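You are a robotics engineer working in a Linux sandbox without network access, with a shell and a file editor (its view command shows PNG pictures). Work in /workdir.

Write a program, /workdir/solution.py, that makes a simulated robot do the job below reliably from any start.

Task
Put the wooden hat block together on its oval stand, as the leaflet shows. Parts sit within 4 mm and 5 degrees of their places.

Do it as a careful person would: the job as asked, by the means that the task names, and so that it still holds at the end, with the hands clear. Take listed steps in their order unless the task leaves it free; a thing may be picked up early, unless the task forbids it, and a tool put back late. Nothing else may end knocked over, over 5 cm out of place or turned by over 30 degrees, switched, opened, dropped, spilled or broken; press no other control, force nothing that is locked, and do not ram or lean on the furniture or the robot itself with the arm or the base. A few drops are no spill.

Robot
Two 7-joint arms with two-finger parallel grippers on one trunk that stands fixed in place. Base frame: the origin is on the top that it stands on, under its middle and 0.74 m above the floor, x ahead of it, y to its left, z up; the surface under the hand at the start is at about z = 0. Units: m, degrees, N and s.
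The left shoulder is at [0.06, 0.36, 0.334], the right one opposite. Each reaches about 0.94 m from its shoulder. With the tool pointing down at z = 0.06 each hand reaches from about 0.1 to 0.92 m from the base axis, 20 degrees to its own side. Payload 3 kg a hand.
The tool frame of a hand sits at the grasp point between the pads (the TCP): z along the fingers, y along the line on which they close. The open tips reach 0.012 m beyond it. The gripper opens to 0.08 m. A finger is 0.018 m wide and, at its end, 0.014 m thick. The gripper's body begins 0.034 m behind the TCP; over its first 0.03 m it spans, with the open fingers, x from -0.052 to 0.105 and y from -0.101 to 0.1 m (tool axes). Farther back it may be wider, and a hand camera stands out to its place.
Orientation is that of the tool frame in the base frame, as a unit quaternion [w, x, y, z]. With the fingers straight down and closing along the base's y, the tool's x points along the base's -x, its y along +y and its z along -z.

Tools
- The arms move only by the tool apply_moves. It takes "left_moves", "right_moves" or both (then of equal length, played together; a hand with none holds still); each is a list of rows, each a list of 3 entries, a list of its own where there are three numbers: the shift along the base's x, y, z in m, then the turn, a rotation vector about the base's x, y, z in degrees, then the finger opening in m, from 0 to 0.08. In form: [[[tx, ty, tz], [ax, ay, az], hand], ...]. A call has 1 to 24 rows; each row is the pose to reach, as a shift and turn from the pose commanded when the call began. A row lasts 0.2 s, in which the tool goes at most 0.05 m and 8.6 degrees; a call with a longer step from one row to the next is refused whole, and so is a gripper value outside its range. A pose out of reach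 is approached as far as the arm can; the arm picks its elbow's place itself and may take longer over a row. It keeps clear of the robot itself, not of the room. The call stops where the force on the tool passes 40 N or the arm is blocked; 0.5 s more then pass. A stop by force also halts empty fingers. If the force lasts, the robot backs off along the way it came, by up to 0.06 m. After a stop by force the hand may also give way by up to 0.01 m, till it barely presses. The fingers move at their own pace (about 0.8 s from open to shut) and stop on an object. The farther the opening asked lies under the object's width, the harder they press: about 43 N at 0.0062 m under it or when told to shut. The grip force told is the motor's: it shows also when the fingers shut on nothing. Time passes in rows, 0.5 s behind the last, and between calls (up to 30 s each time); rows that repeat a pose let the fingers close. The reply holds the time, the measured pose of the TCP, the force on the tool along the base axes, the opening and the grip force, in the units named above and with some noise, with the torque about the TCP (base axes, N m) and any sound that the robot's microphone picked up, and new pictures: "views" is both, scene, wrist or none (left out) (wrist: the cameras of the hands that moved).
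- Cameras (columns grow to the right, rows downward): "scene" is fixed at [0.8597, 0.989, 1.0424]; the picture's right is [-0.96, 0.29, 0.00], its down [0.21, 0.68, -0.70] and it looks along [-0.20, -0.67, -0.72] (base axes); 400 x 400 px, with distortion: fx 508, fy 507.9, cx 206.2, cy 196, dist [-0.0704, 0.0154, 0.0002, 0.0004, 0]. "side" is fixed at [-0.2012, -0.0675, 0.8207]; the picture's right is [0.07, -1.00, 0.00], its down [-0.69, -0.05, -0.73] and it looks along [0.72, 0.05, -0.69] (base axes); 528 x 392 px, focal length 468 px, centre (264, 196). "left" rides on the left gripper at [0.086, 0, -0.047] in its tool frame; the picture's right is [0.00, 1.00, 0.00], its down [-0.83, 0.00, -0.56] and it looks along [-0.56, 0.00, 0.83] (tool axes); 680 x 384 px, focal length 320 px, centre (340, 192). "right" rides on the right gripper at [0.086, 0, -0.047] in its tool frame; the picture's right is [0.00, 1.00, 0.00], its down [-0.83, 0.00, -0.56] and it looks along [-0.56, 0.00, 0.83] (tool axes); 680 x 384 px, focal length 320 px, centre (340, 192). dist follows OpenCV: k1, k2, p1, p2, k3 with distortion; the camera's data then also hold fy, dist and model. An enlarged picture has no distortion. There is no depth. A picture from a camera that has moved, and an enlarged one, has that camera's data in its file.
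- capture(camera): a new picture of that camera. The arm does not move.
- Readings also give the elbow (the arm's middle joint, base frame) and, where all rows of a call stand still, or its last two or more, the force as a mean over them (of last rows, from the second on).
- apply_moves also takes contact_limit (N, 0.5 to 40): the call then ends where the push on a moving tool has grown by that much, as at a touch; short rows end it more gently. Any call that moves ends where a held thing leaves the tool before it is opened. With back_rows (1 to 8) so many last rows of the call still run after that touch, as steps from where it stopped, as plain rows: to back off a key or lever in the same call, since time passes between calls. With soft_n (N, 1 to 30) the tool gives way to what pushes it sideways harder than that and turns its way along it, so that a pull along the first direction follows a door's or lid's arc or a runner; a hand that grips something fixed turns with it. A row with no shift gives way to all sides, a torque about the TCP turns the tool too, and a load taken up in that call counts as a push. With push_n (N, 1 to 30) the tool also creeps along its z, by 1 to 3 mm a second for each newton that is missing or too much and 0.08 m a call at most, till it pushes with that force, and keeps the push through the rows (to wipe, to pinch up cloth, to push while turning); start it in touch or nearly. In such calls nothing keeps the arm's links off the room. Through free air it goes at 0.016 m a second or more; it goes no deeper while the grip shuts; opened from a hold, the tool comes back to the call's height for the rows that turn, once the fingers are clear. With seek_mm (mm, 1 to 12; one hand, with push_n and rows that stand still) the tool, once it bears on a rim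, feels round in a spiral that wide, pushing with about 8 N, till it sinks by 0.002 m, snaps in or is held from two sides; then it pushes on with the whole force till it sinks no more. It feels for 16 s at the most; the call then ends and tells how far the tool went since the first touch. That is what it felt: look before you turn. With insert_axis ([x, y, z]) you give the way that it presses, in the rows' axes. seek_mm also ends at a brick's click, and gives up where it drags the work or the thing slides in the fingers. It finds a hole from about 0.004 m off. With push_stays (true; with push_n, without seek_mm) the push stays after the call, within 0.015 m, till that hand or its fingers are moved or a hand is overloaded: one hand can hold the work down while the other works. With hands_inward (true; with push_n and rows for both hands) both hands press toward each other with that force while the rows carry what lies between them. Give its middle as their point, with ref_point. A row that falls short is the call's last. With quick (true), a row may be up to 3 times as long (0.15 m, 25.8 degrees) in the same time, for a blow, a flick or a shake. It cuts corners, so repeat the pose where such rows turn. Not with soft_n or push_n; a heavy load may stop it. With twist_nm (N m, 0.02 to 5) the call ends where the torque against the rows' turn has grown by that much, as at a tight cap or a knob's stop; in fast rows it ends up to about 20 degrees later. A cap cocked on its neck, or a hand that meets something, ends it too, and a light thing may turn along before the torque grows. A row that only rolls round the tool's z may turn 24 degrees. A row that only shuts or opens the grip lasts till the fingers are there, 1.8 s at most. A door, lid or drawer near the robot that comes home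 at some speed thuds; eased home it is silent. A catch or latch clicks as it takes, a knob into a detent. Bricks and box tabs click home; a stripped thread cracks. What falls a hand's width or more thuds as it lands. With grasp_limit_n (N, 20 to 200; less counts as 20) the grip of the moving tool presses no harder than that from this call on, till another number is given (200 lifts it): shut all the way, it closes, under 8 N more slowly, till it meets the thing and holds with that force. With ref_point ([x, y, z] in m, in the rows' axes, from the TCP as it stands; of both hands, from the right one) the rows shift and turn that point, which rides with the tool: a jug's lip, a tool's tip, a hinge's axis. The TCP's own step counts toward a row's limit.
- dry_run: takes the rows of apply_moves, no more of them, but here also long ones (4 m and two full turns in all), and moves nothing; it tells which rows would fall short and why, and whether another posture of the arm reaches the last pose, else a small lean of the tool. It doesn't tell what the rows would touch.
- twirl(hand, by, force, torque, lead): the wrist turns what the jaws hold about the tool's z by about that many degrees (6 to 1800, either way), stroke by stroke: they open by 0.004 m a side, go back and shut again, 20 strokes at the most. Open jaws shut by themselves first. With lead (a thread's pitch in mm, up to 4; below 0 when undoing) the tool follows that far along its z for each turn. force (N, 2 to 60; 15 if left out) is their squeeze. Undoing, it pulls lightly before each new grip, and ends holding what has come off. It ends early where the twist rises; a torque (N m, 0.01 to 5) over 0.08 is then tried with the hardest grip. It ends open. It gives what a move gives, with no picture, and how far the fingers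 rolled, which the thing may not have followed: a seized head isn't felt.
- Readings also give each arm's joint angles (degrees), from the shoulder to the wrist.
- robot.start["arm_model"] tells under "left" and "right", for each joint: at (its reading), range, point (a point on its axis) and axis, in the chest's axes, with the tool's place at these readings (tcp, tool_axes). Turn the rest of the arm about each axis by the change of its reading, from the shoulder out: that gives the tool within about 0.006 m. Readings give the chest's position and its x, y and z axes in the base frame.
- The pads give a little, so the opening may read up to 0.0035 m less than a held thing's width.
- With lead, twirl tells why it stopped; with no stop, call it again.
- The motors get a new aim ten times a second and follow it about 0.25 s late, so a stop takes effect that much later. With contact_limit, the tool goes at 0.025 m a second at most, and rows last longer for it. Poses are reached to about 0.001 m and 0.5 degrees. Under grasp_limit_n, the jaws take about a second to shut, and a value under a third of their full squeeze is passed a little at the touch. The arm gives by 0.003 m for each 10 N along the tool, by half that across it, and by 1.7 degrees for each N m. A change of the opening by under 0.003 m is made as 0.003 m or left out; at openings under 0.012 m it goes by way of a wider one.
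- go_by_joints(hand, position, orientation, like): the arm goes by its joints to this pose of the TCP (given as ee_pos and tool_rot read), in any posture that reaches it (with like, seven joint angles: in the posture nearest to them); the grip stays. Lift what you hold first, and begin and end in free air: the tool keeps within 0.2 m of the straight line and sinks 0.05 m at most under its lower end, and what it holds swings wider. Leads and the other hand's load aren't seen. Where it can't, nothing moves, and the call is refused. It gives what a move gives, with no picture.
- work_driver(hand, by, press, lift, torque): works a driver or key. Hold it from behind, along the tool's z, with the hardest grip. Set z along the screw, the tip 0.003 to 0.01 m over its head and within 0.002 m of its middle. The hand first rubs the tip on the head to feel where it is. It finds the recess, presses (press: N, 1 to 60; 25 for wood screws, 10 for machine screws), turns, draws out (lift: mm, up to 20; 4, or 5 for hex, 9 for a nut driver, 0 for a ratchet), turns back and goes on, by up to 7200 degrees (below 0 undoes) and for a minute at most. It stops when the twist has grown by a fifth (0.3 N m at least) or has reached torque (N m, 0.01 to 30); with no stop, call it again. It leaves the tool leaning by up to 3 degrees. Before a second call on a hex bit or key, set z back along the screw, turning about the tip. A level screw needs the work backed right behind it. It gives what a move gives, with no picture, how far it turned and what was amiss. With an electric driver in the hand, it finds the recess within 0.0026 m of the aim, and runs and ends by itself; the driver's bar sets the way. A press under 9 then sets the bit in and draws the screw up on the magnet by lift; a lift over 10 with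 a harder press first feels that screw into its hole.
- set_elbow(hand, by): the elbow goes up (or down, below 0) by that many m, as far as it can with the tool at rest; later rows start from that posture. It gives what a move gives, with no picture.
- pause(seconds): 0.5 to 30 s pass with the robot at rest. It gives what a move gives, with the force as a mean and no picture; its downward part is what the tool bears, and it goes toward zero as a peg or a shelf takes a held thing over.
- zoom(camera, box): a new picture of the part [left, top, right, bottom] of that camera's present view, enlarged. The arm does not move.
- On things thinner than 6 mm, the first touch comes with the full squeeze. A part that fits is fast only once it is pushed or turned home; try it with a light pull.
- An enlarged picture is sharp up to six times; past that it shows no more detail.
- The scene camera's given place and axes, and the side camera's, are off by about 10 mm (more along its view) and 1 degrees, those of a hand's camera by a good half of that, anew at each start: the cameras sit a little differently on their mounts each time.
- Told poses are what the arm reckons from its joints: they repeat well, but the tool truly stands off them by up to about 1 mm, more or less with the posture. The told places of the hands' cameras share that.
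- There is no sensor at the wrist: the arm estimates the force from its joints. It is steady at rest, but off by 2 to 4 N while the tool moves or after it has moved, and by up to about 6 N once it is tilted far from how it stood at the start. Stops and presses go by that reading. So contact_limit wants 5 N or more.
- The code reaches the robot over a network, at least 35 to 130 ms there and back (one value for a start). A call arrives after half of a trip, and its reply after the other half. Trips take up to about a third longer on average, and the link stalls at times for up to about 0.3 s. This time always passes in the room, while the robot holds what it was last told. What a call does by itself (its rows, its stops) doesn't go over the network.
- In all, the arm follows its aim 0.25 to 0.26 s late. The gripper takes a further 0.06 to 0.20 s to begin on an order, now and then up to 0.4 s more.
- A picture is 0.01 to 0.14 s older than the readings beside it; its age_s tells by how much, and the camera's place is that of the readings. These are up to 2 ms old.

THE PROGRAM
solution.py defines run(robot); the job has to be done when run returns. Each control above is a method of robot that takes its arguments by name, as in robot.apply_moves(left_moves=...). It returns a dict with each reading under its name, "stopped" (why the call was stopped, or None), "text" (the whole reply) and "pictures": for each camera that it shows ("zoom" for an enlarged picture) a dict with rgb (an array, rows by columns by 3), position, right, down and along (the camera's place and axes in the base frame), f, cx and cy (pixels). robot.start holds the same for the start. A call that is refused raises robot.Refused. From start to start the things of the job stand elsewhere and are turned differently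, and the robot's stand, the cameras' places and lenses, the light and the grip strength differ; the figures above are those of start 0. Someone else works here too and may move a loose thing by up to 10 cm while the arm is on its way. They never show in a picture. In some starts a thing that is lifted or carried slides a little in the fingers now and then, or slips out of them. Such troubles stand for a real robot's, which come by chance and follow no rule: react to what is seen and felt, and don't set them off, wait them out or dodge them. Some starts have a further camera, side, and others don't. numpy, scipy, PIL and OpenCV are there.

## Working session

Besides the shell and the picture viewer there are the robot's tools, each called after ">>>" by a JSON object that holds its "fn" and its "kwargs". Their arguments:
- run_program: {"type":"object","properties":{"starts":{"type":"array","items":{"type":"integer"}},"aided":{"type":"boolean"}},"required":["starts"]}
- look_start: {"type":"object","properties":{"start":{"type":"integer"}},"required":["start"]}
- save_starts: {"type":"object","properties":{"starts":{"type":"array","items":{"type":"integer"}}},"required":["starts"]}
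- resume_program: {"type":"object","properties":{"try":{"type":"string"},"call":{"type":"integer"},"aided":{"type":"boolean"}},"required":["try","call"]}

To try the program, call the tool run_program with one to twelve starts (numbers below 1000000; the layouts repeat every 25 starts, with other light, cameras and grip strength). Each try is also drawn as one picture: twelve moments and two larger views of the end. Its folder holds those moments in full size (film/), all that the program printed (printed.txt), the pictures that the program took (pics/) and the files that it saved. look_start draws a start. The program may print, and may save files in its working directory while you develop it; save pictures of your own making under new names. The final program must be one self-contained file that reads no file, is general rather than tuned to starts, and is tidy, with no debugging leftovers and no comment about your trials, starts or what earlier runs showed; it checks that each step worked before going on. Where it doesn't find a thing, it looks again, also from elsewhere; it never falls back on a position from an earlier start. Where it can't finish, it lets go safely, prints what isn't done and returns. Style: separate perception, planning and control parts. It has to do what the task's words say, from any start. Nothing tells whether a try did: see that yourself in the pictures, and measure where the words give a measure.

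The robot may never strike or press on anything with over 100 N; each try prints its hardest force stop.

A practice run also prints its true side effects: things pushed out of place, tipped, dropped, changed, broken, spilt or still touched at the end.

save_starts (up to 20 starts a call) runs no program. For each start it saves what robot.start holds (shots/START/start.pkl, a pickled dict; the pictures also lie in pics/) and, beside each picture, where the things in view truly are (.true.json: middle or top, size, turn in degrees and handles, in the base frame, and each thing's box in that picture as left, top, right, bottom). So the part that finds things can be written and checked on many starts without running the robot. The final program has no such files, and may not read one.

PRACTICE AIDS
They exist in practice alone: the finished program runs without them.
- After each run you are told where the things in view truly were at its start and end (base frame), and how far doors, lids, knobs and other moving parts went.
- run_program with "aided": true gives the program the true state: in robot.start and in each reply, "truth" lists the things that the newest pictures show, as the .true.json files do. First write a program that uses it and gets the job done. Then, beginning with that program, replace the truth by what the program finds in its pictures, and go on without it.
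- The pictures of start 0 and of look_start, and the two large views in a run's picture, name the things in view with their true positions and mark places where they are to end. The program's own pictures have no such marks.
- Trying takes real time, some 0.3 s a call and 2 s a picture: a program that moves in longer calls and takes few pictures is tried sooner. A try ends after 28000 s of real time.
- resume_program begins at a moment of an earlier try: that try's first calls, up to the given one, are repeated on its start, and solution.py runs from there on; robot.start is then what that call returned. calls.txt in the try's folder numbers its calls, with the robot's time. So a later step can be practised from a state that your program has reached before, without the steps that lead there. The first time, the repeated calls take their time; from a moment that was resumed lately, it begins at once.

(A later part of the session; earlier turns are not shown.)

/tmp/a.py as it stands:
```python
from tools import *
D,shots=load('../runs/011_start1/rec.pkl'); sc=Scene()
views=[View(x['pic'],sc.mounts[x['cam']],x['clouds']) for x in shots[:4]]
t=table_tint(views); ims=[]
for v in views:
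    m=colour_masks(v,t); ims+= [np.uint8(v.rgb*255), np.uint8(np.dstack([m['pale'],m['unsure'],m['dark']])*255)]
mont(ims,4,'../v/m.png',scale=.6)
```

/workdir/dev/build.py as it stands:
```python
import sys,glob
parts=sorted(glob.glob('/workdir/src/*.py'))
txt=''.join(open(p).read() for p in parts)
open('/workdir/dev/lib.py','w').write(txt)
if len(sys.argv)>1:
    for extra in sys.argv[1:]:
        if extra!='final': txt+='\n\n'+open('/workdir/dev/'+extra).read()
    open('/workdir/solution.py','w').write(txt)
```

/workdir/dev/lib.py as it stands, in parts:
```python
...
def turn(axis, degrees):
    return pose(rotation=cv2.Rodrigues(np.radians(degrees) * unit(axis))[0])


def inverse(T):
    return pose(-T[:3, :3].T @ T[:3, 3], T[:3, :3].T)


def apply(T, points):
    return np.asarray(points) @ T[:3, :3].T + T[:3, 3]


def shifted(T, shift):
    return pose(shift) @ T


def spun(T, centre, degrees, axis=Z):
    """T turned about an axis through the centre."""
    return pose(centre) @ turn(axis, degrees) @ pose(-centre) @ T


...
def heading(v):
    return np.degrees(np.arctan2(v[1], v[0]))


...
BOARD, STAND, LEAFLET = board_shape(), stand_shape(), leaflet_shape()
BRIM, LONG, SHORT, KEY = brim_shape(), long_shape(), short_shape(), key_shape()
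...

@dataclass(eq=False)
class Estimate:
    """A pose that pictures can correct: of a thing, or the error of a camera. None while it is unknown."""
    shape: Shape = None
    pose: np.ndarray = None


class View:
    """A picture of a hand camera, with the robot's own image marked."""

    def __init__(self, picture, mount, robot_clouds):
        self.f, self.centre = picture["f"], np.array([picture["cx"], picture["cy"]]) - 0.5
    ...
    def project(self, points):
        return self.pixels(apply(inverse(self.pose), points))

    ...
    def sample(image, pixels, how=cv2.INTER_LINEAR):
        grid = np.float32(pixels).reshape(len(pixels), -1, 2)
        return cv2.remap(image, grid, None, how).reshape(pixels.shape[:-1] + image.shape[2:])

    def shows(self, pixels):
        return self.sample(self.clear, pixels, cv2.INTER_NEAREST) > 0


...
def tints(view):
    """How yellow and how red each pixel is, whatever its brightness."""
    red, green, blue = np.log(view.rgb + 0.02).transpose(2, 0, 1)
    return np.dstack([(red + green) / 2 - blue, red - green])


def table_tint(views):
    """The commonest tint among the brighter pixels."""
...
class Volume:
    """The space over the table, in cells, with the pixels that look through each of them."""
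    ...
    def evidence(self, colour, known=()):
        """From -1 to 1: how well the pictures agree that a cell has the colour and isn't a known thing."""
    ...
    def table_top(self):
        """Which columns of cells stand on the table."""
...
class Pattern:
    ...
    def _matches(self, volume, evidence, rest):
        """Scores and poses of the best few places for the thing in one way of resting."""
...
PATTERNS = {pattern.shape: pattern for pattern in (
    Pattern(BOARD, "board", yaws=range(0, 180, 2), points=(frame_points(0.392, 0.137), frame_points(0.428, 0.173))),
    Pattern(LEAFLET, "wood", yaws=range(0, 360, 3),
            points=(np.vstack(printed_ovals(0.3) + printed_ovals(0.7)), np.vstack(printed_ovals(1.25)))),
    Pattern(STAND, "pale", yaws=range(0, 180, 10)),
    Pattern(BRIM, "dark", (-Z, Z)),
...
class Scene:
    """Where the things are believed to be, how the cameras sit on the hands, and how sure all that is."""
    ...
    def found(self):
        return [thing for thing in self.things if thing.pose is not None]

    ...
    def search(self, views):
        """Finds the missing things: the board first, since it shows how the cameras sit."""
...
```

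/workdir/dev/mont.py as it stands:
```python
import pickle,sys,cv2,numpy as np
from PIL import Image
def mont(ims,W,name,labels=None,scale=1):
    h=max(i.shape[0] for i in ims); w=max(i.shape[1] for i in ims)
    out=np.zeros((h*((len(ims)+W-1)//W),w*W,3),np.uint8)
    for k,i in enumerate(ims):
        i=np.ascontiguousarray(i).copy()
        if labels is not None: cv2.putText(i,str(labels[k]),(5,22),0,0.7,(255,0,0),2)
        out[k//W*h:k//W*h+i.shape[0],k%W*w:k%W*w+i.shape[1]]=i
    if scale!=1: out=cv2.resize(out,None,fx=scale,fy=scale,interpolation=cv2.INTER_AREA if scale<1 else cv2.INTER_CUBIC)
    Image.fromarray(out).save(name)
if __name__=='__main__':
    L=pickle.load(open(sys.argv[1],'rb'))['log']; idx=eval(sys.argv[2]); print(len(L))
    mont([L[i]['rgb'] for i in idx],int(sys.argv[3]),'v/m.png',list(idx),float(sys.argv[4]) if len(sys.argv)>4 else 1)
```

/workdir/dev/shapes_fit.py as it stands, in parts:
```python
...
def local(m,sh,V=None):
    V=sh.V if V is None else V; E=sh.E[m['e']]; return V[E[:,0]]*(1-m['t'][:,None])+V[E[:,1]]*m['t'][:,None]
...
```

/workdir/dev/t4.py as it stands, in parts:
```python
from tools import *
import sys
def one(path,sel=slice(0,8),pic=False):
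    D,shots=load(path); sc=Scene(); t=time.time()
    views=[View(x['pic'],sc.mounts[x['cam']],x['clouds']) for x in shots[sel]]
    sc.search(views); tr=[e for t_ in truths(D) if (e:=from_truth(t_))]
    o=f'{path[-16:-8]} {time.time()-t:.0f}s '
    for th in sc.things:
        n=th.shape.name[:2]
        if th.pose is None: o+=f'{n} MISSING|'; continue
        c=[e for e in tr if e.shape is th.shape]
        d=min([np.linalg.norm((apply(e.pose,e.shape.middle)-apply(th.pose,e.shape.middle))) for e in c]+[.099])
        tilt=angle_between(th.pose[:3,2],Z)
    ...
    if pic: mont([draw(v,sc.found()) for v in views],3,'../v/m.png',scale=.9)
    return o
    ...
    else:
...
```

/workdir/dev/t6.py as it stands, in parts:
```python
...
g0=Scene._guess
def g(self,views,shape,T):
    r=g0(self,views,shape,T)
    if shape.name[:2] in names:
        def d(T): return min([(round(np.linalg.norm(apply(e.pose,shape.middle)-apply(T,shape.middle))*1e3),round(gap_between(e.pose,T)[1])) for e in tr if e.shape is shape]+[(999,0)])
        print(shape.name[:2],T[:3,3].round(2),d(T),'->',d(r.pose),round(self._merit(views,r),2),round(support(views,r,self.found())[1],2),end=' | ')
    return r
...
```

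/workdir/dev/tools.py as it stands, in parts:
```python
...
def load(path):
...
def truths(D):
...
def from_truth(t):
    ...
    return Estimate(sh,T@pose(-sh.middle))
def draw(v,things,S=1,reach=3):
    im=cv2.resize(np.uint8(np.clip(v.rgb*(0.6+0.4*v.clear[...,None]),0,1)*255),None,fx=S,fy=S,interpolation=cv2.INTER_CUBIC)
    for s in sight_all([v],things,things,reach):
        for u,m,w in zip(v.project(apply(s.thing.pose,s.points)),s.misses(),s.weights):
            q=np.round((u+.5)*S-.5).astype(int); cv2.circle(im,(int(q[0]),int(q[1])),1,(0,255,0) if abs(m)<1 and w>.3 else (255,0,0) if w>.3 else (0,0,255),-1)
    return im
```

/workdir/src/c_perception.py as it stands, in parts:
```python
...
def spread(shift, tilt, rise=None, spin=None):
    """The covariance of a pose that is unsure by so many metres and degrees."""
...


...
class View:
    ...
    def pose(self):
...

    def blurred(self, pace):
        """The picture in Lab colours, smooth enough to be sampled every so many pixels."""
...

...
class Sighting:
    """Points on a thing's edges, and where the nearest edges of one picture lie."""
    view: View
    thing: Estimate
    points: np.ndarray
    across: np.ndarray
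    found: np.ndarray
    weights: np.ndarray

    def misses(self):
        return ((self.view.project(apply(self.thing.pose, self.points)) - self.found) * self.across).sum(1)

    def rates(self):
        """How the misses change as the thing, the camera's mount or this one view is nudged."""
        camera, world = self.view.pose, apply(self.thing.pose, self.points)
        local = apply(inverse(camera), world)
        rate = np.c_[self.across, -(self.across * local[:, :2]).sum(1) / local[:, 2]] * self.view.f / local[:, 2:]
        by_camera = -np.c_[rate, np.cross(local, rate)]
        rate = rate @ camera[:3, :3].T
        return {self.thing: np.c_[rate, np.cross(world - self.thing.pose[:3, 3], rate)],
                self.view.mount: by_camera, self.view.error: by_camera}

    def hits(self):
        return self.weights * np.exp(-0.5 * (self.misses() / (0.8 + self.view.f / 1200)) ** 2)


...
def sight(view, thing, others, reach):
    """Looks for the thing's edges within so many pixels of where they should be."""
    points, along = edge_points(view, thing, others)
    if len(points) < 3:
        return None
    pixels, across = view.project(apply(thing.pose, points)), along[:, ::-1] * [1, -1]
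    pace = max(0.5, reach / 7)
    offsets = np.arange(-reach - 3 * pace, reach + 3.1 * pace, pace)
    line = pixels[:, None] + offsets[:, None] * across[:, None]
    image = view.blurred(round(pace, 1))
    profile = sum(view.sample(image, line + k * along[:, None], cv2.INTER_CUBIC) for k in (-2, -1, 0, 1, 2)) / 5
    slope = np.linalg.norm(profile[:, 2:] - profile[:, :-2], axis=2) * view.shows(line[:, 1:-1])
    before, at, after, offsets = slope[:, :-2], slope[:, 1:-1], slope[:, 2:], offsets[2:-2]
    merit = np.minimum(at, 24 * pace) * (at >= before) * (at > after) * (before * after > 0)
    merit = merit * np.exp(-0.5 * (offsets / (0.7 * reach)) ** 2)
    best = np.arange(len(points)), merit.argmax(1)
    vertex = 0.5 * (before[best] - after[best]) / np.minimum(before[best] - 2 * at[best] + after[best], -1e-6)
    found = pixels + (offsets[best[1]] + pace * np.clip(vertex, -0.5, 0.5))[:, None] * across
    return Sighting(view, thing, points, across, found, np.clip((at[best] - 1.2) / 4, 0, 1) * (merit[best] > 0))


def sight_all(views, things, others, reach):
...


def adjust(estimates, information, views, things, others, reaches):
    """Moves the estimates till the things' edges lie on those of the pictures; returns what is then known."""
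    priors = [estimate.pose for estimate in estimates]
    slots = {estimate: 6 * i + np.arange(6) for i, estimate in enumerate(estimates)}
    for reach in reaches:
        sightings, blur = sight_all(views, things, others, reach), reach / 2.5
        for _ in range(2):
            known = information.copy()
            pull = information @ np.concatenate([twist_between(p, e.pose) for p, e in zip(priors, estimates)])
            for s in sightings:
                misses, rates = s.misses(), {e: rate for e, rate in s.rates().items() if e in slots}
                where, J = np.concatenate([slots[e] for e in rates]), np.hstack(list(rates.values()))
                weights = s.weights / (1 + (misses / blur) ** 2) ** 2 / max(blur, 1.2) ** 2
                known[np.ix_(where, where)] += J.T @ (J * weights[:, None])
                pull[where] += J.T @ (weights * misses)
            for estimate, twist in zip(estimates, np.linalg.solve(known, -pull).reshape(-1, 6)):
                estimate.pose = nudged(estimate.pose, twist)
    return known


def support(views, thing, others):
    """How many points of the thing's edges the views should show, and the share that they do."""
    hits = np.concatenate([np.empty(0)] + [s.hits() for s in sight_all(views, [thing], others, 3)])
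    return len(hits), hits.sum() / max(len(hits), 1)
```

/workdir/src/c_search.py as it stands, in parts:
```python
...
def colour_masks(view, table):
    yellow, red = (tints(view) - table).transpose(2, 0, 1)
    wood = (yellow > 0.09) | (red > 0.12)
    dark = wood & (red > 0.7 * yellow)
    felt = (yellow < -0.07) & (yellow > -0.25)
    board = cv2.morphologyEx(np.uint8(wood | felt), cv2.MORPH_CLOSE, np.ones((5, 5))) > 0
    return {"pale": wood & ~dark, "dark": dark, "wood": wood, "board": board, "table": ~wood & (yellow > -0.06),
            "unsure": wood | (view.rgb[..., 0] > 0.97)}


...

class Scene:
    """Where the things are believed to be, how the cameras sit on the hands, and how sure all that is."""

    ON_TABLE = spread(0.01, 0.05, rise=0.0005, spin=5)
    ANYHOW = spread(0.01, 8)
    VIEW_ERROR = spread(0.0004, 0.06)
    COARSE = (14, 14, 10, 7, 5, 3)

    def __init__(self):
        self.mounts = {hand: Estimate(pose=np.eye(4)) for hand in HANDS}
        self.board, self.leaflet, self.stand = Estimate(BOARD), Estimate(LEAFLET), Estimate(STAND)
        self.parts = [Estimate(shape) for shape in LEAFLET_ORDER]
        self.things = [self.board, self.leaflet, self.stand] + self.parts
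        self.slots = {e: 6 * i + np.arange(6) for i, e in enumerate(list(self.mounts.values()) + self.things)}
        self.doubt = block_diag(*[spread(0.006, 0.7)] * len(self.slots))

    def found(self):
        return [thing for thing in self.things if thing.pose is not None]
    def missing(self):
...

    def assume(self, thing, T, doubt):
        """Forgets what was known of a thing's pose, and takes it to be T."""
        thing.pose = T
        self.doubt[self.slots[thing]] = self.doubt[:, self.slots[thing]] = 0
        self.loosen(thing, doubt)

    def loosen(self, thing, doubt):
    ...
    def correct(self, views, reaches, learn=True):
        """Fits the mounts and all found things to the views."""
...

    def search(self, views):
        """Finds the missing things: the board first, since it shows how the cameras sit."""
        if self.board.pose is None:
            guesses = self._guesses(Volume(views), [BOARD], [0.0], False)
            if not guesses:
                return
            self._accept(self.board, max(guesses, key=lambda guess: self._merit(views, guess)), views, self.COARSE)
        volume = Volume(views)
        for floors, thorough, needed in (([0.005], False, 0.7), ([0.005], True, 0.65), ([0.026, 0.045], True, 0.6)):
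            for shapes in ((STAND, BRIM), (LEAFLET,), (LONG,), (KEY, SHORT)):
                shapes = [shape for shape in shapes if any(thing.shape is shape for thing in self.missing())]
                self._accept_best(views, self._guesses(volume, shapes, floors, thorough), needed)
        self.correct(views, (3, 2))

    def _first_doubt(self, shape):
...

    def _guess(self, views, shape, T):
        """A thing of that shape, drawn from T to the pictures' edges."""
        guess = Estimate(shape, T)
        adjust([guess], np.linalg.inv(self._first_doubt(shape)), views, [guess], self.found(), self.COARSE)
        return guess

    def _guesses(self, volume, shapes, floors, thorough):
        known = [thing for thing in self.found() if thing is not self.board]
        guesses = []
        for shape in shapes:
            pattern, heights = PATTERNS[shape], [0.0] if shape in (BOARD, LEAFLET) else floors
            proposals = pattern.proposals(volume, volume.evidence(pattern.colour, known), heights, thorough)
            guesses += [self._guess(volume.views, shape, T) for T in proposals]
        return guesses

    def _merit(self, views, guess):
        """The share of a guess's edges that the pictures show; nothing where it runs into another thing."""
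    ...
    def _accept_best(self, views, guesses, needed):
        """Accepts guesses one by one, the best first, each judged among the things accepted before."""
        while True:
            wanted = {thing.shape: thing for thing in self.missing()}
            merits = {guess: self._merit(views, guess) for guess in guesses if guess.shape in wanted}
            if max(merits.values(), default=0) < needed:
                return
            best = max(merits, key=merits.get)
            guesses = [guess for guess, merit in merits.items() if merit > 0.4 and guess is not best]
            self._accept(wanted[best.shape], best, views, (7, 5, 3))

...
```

View /workdir/v/m.png

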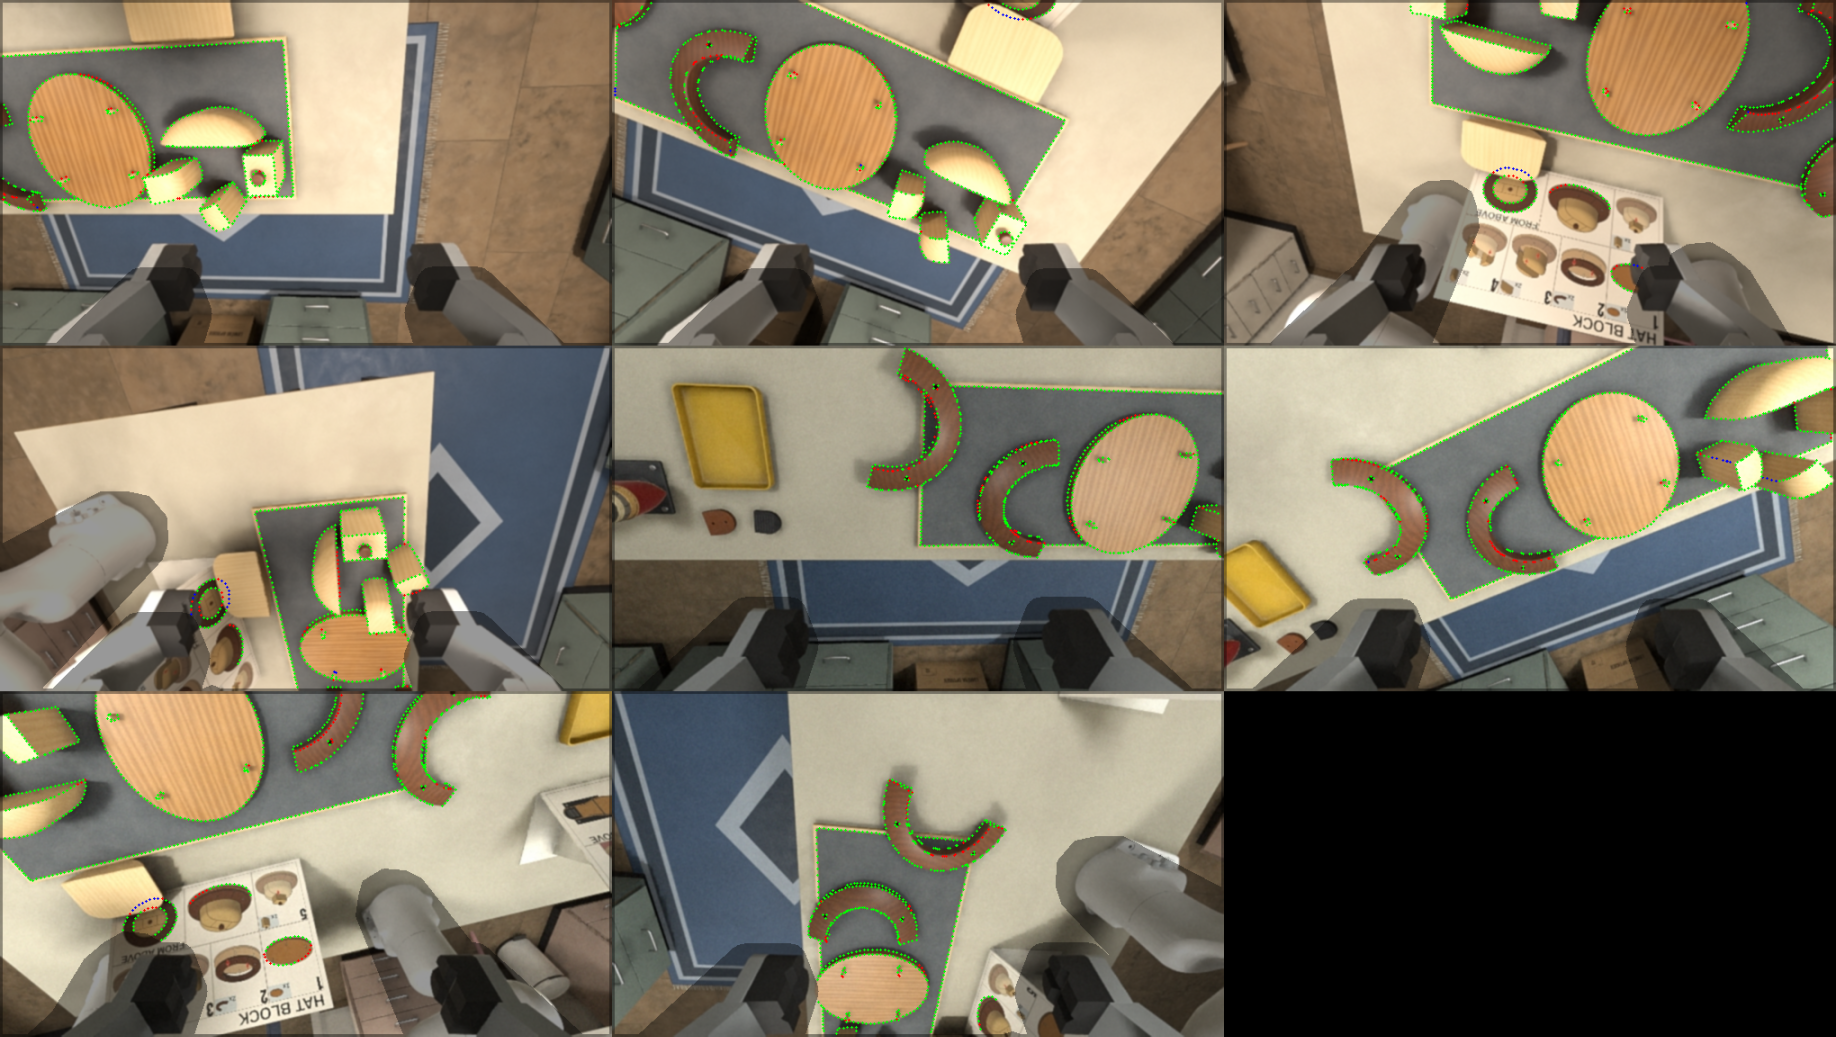

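```bash
cd /workdir/dev; cp /tmp/a.py tmp_a.py; python tmp_a.py
```

```text
(no output)
```

View /workdir/v/m.png

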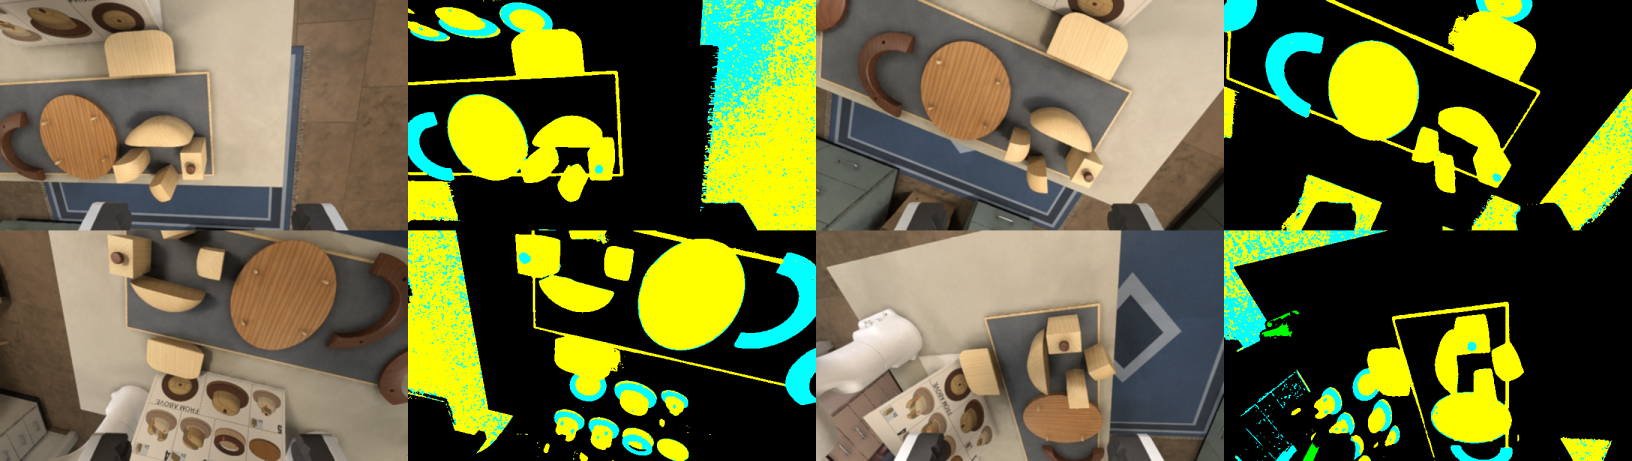

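```bash
cd /workdir/dev; cat > tmp_a.py <<'E'
from tools import *
D,shots=load('../runs/011_start1/rec.pkl'); sc=Scene()
views=[View(x['pic'],sc.mounts[x['cam']],x['clouds']) for x in shots[:8]]
sc.search(views)
vol=Volume(views); known=[t for t in sc.found() if t is not sc.board]
ev=vol.evidence('pale',known)
print([t for t in truths(D) if t['name'][:4]=='long'])
i0,j0=((np.array([0.25,0.08])-vol.LOW[:2])/vol.CELL).astype(int)
ims=[cv2.resize(np.uint8(np.dstack([(ev[i0:i0+35,j0:j0+45,k]+1)*127,(ev[i0:i0+35,j0:j0+45,k]+1)*127,vol.table_top[i0:i0+35,j0:j0+45]*120])),None,fx=6,fy=6,interpolation=0) for k in range(0,16,2)]
mont(ims,4,'../v/m.png')
p=PATTERNS[LONG]
for r in p.rests: print([(round(s,2),apply(T,LONG.middle).round(3)) for s,T in p._matches(vol,ev,shifted(r,.005*Z))])
E
python tmp_a.py
```

```text
[{'name': 'long crown piece', 'centre': [0.319, 0.225, 0.025], 'size': [0.169, 0.05, 0.104], 'yaw': 91.0, 'tilt': 90, 'foot_top_z': [-0.006, 0.056]}, {'name': 'long crown piece', 'centre': [0.511, 0.26, 0.063], 'size': [0.169, 0.05, 0.104], 'yaw': 89.0, 'tilt': 0, 'foot_top_z': [0.011, 0.115]}]
[(np.float64(0.85), array([0.35 , 0.209, 0.057])), (np.float64(0.76), array([0.35 , 0.251, 0.057])), (np.float64(0.67), array([ 0.492, -0.75 ,  0.057])), (np.float64(0.66), array([ 0.518, -0.72 ,  0.057]))]
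[(np.float64(0.76), array([ 0.517, -0.739,  0.03 ])), (np.float64(0.68), array([ 0.464, -0.761,  0.03 ])), (np.float64(0.68), array([0.343, 0.217, 0.03 ])), (np.float64(0.63), array([ 0.435, -0.72 ,  0.03 ]))]
[(np.float64(0.83), array([0.337, 0.184, 0.03 ])), (np.float64(0.78), array([ 0.523, -0.744,  0.03 ])), (np.float64(0.69), array([ 0.447, -0.755,  0.03 ])), (np.float64(0.67), array([0.349, 0.245, 0.03 ]))]
```

View /workdir/v/m.png

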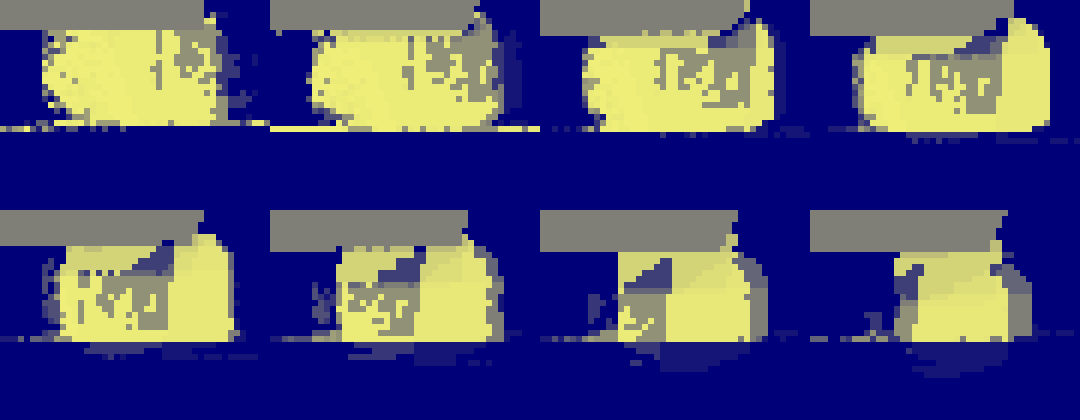

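```bash
cd /workdir; python - <<'E'
p='src/c_search.py'; s=open(p).read()
s=s.replace('''        for floors, thorough, needed in (([0.005], False, 0.7), ([0.005], True, 0.65), ([0.026, 0.045], True, 0.6)):
''','''        for effort in self.EFFORTS:
''')
s=s.replace("self._accept_best(views, self._guesses(volume, shapes, floors, thorough), needed)","self._accept_best(views, self._guesses(volume, shapes, effort), effort.needed)")
s=s.replace("self._guesses(Volume(views), [BOARD], [0.0], False)","self._guesses(Volume(views), [BOARD], self.EFFORTS[0])")
s=s.replace('''    COARSE = (14, 14, 10, 7, 5, 3)
''','''    COARSE = (14, 14, 10, 7, 5, 3)
    EFFORTS = (Effort([0.005], False, COARSE, 0.7), Effort([0.005], True, COARSE, 0.65),
               Effort([0.005], True, (28, 28, 20) + COARSE, 0.65), Effort([0.026, 0.045], True, (20,) + COARSE, 0.6))
''')
s=s.replace('''class Scene:
''','''@dataclass
class Effort:
    """One round of the search: the heights that things may rest on, and how widely their edges are sought."""
    floors: list
    thorough: bool
    reaches: tuple
    needed: float


class Scene:
''')
s=s.replace('''    def _guess(self, views, shape, T):''','''    def _guess(self, views, shape, T, reaches):''')
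s=s.replace("views, [guess], self.found(), self.COARSE)","views, [guess], self.found(), reaches)")
s=s.replace("def _guesses(self, volume, shapes, floors, thorough):","def _guesses(self, volume, shapes, effort):")
s=s.replace("pattern, heights = PATTERNS[shape], [0.0] if shape in (BOARD, LEAFLET) else floors","pattern, floors = PATTERNS[shape], [0.0] if shape in (BOARD, LEAFLET) else effort.floors")
s=s.replace("known), heights, thorough)","known), floors, effort.thorough)")
s=s.replace("self._guess(volume.views, shape, T) for T","self._guess(volume.views, shape, T, effort.reaches) for T")
open(p,'w').write(s)
E
cd dev; sed -i 's/def g(self,views,shape,T):/def g(self,views,shape,T,re):/; s/r=g0(self,views,shape,T)/r=g0(self,views,shape,T,re)/' t6.py; export OMP_NUM_THREADS=1 OPENBLAS_NUM_THREADS=1; python build.py; python t4.py 011_start1 012_start26 012_start19
```

```text
1_start1 12s bo 98 2|le 72 2|st 89 2|br 80 2|br 86 1|lo 64 99 t97|lo 95 3|sh 88 3|sh 91 2|ke 92 2|
_start26 14s bo 98 3|le 83 99|st 89 2|br 83 2|br 85 2|lo 87 3 t88|lo 95 1|sh 92 1|sh 92 1|ke 90 1|
_start19 11s bo 98 2|le 89 2|st 84 2|br 80 2|br 81 2|lo 93 3|lo 96 2|sh 90 2|sh 87 2|ke 88 3 t87|
```

```bash
cd /workdir/dev; cat > tmp_a.py <<'E'
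from tools import *
for path in ['011_start1','012_start19','012_start26','011_start5','012_start15','011_start8']:
    D,shots=load(f'../runs/{path}/rec.pkl'); sc=Scene()
    views=[View(x['pic'],sc.mounts[x['cam']],x['clouds']) for x in shots[:8]]
    tr=[e for t_ in truths(D) if (e:=from_truth(t_))]
    o=path
    tabs={m:table_tint([v for v in views if v.mount is m]) for m in sc.mounts.values()}
    for sh in (STAND,BRIM,LONG,SHORT,KEY):
        vals=[]
        for e in tr:
            if e.shape is sh:
                P=apply(e.pose,PATTERNS[sh].inside)
                for v in views:
                    u=v.project(P); ok=v.shows(u)
                    if ok.any(): vals.append(v.sample(tints(v)-np.float32(tabs[v.mount]),u[ok]))
        vals=np.vstack(vals); o+=f' {sh.name[:2]} {np.percentile(vals[:,0],[50,95,99]).round(2)}'
    v=views[4]; o+=f' max {np.percentile(tints(v)[...,0]-tabs[v.mount][0],[99,99.5]).round(2)}'
    print(o)
E
python tmp_a.py
```

```text
011_start1 st [0.42 0.52 0.55] br [0.31 0.44 0.47] lo [0.23 0.41 0.44] sh [0.33 0.44 0.49] ke [0.25 0.42 0.45] max [1.05 1.13]
012_start19 st [0.39 0.49 0.53] br [0.33 0.48 0.52] lo [0.25 0.37 0.39] sh [0.31 0.39 0.52] ke [0.13 0.25 0.36] max [0.89 0.95]
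012_start26 st [0.38 0.5  0.52] br [0.3  0.41 0.44] lo [0.22 0.34 0.37] sh [0.25 0.42 0.48] ke [0.21 0.4  0.44] max [0.99 1.1 ]
011_start5 st [0.4  0.51 0.54] br [0.32 0.45 0.47] lo [0.25 0.38 0.4 ] sh [0.3  0.53 0.59] ke [0.27 0.54 0.56] max [1.06 1.11]
012_start15 st [0.4  0.49 0.53] br [0.29 0.42 0.47] lo [0.33 0.4  0.43] sh [0.26 0.38 0.48] ke [0.29 0.37 0.47] max [1.04 1.1 ]
011_start8 st [0.38 0.5  0.53] br [0.32 0.42 0.45] lo [0.17 0.44 0.48] sh [0.28 0.46 0.51] ke [0.2  0.36 0.43] max [0.96 1.02]
```

```bash
cd /workdir; python - <<'E'
p='src/c_search.py'; s=open(p).read()
s=s.replace("    wood = (yellow > 0.09) | (red > 0.12)\n","    wood = ((yellow > 0.09) | (red > 0.12)) & (yellow < 0.72)\n")
s=s.replace("    reaches: tuple\n    needed: float\n","    reaches: tuple\n")
s=s.replace('''(Effort([0.005], False, COARSE, 0.7), Effort([0.005], True, COARSE, 0.65),
               Effort([0.005], True, (28, 28, 20) + COARSE, 0.65), Effort([0.026, 0.045], True, (20,) + COARSE, 0.6))''','''(Effort([0.005], False, COARSE), Effort([0.005], True, COARSE),
               Effort([0.005], True, (28, 28, 20) + COARSE), Effort([0.026, 0.045], True, (20,) + COARSE))''')
s=s.replace("self._guesses(volume, shapes, effort), effort.needed)","self._guesses(volume, shapes, effort), 0.6 if LEAFLET in shapes else 0.68)")
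open(p,'w').write(s)
E
cd dev;  export OMP_NUM_THREADS=1 OPENBLAS_NUM_THREADS=1; python build.py; python t4.py 011_start1 012_start26 012_start19 012_start15; python -c "
from t4 import *
print(one('../runs/011_start1/rec.pkl',slice(0,16)))
print(one('../runs/011_start1/rec.pkl',slice(8,16)))
print(one('../runs/012_start26/rec.pkl',slice(8,16)))"
```

```text
1_start1 11s bo 98 1|le 85 2|st 89 2|br 79 2|br 85 1|lo 92 2 t89|lo 96 3|sh 88 3|sh 91 2|ke 92 3|
_start26 11s bo 98 3|le 83 99|st 89 2|br 83 2|br 85 2|lo 87 3 t88|lo 96 1|sh 92 1|sh 92 1|ke 90 1|
_start19 8s bo 98 2|le 89 2|st 84 2|br 80 2|br 81 2|lo 93 3|lo 96 2|sh 90 3|sh 87 2|ke 87 3 t87|
_start15 7s bo 98 2|le 71 3|st 88 1|br 85 1|br 86 1|lo 92 2|lo 96 2|sh 94 2|sh 95 2|ke 91 2|
1_start1 17s bo 98 1|le 82 2|st 87 2|br 79 1|br 85 1|lo 88 2 t88|lo 94 3|sh 87 3|sh 91 2|ke 93 2|
1_start1 8s bo 98 1|le 80 2|st 86 2|br 79 2|br 84 1|lo 83 2 t88|lo 92 3|sh 86 3|sh 93 3|ke 94 2|
_start26 9s bo 96 3|le 80 99|st 86 1|br 84 1|br 87 2|lo 85 3 t88|lo 92 1|sh 92 1|sh 95 1|ke 93 1|
```

```bash
cd /workdir; cp -r src /tmp/src_bak1; python - <<'E'
p='src/c_perception.py'; s=open(p).read()
s=s.replace('''    weights: np.ndarray

    def misses''','''    weights: np.ndarray
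    reach: float
    slack: np.ndarray

    def misses''')
s=s.replace("(self.misses() / (0.8 + self.view.f / 1200)) ** 2","(self.misses() / self.slack) ** 2")
s=s.replace('''    """Looks for the thing's edges within so many pixels of where they should be."""
''','''    """Looks for the thing's edges within about so many millimetres of where they should be."""
''')
s=s.replace('''    pixels, across = view.project(apply(thing.pose, points)), along[:, ::-1] * [1, -1]
    pace = max(0.5, reach / 7)
''','''    local = apply(inverse(view.pose) @ thing.pose, points)
    pixels, across, per_mm = view.pixels(local), along[:, ::-1] * [1, -1], 0.001 * view.f / local[:, 2]
    reach = np.clip(reach * np.median(per_mm), 2.5, 45)
    pace = 2 ** (max(round(2 * np.log2(reach / 7)), -2) / 2)
''')
s=s.replace("image = view.blurred(round(pace, 1))","image = view.blurred(pace)")
s=s.replace('''    return Sighting(view, thing, points, across, found, np.clip((at[best] - 1.2) / 4, 0, 1) * (merit[best] > 0))
''','''    weights = np.clip((at[best] - 1.2) / 4, 0, 1) * (merit[best] > 0)
    return Sighting(view, thing, points, across, found, weights, reach, np.hypot(1, 0.55 * per_mm))
''')
s=s.replace("sightings, blur = sight_all(views, things, others, reach), reach / 2.5","sightings = sight_all(views, things, others, reach)")
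s=s.replace('''                weights = s.weights / (1 + (misses / blur) ** 2) ** 2 / max(blur, 1.2) ** 2
''','''                blur = np.maximum(s.reach / 2.5, 0.9 * s.slack)
                weights = s.weights / (1 + (misses / blur) ** 2) ** 2 / np.maximum(blur, 1.2 * s.slack) ** 2
''')
s=s.replace("sight_all(views, [thing], others, 3)","sight_all(views, [thing], others, 2)")
open(p,'w').write(s)

p='src/c_search.py'; s=open(p).read()
s=s.replace("COARSE = (14, 14, 10, 7, 5, 3)","COARSE = (24, 24, 17, 12, 8, 5, 3)").replace("(28, 28, 20) + COARSE","(48, 48, 34) + COARSE").replace("(20,) + COARSE","(34,) + COARSE")
s=s.replace("self.correct(views, (3, 2))","self.correct(views, (5, 2))").replace("views, (7, 5, 3))","views, (12, 8, 5))")
s=s.replace('''    def search(self, views):''','''    def track(self, views, held=None):
        """Follows the things in new views. One that isn't where it was is fitted anew, or else goes missing."""
        for thing in self.found():
            self.loosen(thing, self.SLIDING if thing in self.level else self.ROCKING)
        self.correct(views, (5, 3, 1.5), learn=False)
        for thing in self.found():
            count, share = support(views, thing, self.found())
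            if count > 30 and share < 0.55:
                self._refit(views, thing, share, held)
        self.correct(views, (2, 1.2))

    def _refit(self, views, thing, share, held):
        last, starts = thing.pose, [thing.pose]
        if held and held.part is thing:
            tool = last @ held.grasp
            starts += [shifted(spun(last, tool[:3, 3], swing, tool[:3, 1]), -sunk * Z)
                       for swing in (0, -12, 12, -25, 25) for sunk in (0.003, 0.012)]
        thing.pose = None
        guesses = [self._guess(views, thing.shape, T, reaches) for T in starts for reaches in (self.COARSE, (8, 5, 3, 2))]
        best = max(guesses, key=lambda guess: self._merit(views, guess))
        if self._merit(views, best) > max(0.6, share + 0.15):
            self.assume(thing, best.pose, self._first_doubt(thing.shape))
        elif share > 0.35:
            thing.pose = last

    def settle(self, thing, floor):
        """Makes use of knowing that a thing stands flat at that height."""
        self.assume(thing, pose(thing.pose[:3, 3] * [1, 1, 0] + floor * Z) @ turn(Z, heading(thing.pose[:3, 0])), self.FLAT)
        self.level.add(thing)

    def search(self, views):''')
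s=s.replace('''    VIEW_ERROR =''','''    FLAT = spread(0.001, 0.05, rise=0.0003, spin=1)
    SLIDING = spread(0.0003, 0.01, rise=0.00005, spin=0.2)
    ROCKING = spread(0.0004, 0.3)
    VIEW_ERROR =''')
s=s.replace('''        self.doubt = block_diag(*[spread(0.006, 0.7)] * len(self.slots))
''','''        self.doubt = block_diag(*[spread(0.006, 0.7)] * len(self.slots))
        self.level = set()
''')
s=s.replace('''        thing.pose = T
        self.doubt[self.slots[thing]] =''','''        thing.pose = T
        self.level.discard(thing)
        self.doubt[self.slots[thing]] =''')
s=s.replace("self.SLIDING if thing in self.level else self.ROCKING","self.SLIDING if thing in {self.board, self.leaflet, *self.level} else self.ROCKING")
open(p,'w').write(s)
E
cd dev;  export OMP_NUM_THREADS=1 OPENBLAS_NUM_THREADS=1; sed -i 's/def draw(v,things,S=1,reach=3)/def draw(v,things,S=1,reach=2)/; s/for u,m,w in zip(v.project(apply(s.thing.pose,s.points)),s.misses(),s.weights)/for u,m,w in zip(v.project(apply(s.thing.pose,s.points)),s.misses()\/s.slack,s.weights)/' tools.py; python build.py; python t4.py '012_start*' 011_start1 011_start3 011_start11 011_start8; python - <<'E'
from tools import *
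D,shots=load('../runs/012_start26/rec.pkl')
print({k:(v if k!='rgb' else v.shape) for k,v in shots[0]['pic'].items()})
print(D['start']['arm_model']['left']['range'])
print([r['text'][:600] for n,k,r in D['log'][:1]])
E
```

```text
_start12 12s bo 98 2|le 89 99|st 82 2|br 77 1 t10|br 79 1|lo 93 3|lo 95 2 t8|sh 85 3|sh 82 2|ke 89 3|
_start13 11s bo 98 3|le 90 99|st 86 1|br 79 2|br 81 2 t4|lo 95 1|lo 96 1|sh 84 1|sh 92 1|ke 92 1|
_start15 7s bo 98 2|le 71 2|st 88 2|br 85 1|br 87 1|lo 92 2|lo 96 2|sh 94 2|sh 95 2|ke 92 2|
_start16 7s bo 98 2|le 90 1|st 86 1|br 81 1|br 82 1|lo 94 1|lo 94 0 t6|sh 88 2|sh 93 1|ke 89 2 t88|
_start17 8s bo 99 1|le 89 99|st 89 1|br 81 1|br 83 1|lo 94 2|lo 97 2|sh 91 2|sh 96 2|ke 96 2|
_start19 8s bo 98 2|le 89 2|st 84 2|br 80 2|br 82 2|lo 93 3|lo 96 2|sh 90 2|sh 87 2|ke 87 2 t87|
_start21 9s bo 98 2|le 90 99|st 87 0|br 81 1|br 83 1|lo 96 1|lo 98 2|sh 83 2|sh 87 2|ke 90 1 t89|
_start22 9s bo 98 4|le 87 99|st 88 2|br 82 2|br 85 2|lo 96 1|lo 98 1|sh 90 1|sh 95 1|ke 96 1|
_start23 8s bo 98 3|le 90 1|st 83 2|br 77 1|br 77 1|lo 97 2 t7|lo 97 2|sh 83 3|sh 89 2|ke 91 2|
_start26 10s bo 98 3|le 82 99|st 89 1|br 83 1|br 85 2|lo 87 3 t88|lo 95 1|sh 92 1|sh 92 0|ke 90 1|
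1_start1 14s bo 98 1|le 72 2|st 89 2|br 81 2|br 86 1|lo MISSING|lo 96 3|sh 88 3|sh 91 2|ke 92 3|
1_start3 10s bo 97 3|le 86 2|st 88 1|br 81 1|br 83 1|lo 90 2 t8|lo 94 1|sh 90 1|sh 88 1|ke 91 2 t15|
_start11 9s bo 97 2|le 84 1|st 86 2|br 80 1|br 83 2|lo 95 2 t8|lo 96 3|sh 78 3|sh 92 3|ke 83 3|
1_start8 9s bo 98 1|le 87 99|st 89 2|br 88 2|br 87 2|lo 92 2 t89|lo 95 2|sh 91 3|sh 93 2|ke 89 2|
{'position': array([0.414, 0.461, 0.539]), 'right': array([ 0.031,  0.997, -0.067]), 'down': array([ 0.937, -0.006,  0.349]), 'along': array([ 0.348, -0.074, -0.935]), 'f': 320.4, 'cx': 340.0, 'cy': 192.0, 'age_s': 0.027, 'rgb': (384, 680, 3)}
[[-164.0, 164.0], [-99.0, 99.0], [-164.0, 164.0], [6.0, 174.0], [-164.0, 164.0], [-33.0, 179.0], [-209.0, 119.0]]
['time_s: 1.6\nleft_ee_pos: [0.5184, 0.2592, 0.335]\nleft_tool_rot: [0.0, 0.0, 1.0, 0.0]\nleft_wrist_force: [0.3, -0.3, 0.3]\nleft_torque: [-0.03, 0.03, -0.04]\nleft_width: 0.08\nleft_finger_force: 0.0\nleft_joint angles: [5.5, -13.5, 6.6, 133.1, 1.8, 60.4, 11.0]\nleft_elbow: [0.0651, 0.3501, 0.6599]\nright_ee_pos: [0.4195, -0.4807, 0.4195]\nright_tool_rot: [0.0, -0.002, 1.0, 0.001]\nright_wrist_force: [-0.4, 0.9, -0.4]\nright_torque: [0.04, -0.09, -0.01]\nright_width: 0.08\nright_finger_force: 0.1\nright_joint angles: [-17.6, -32.6, -0.8, 137.4, -0.3, 75.3, -18.4]\nright_elbow: [-0.0369, -0.3309, 0.645]\nchest ']
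```

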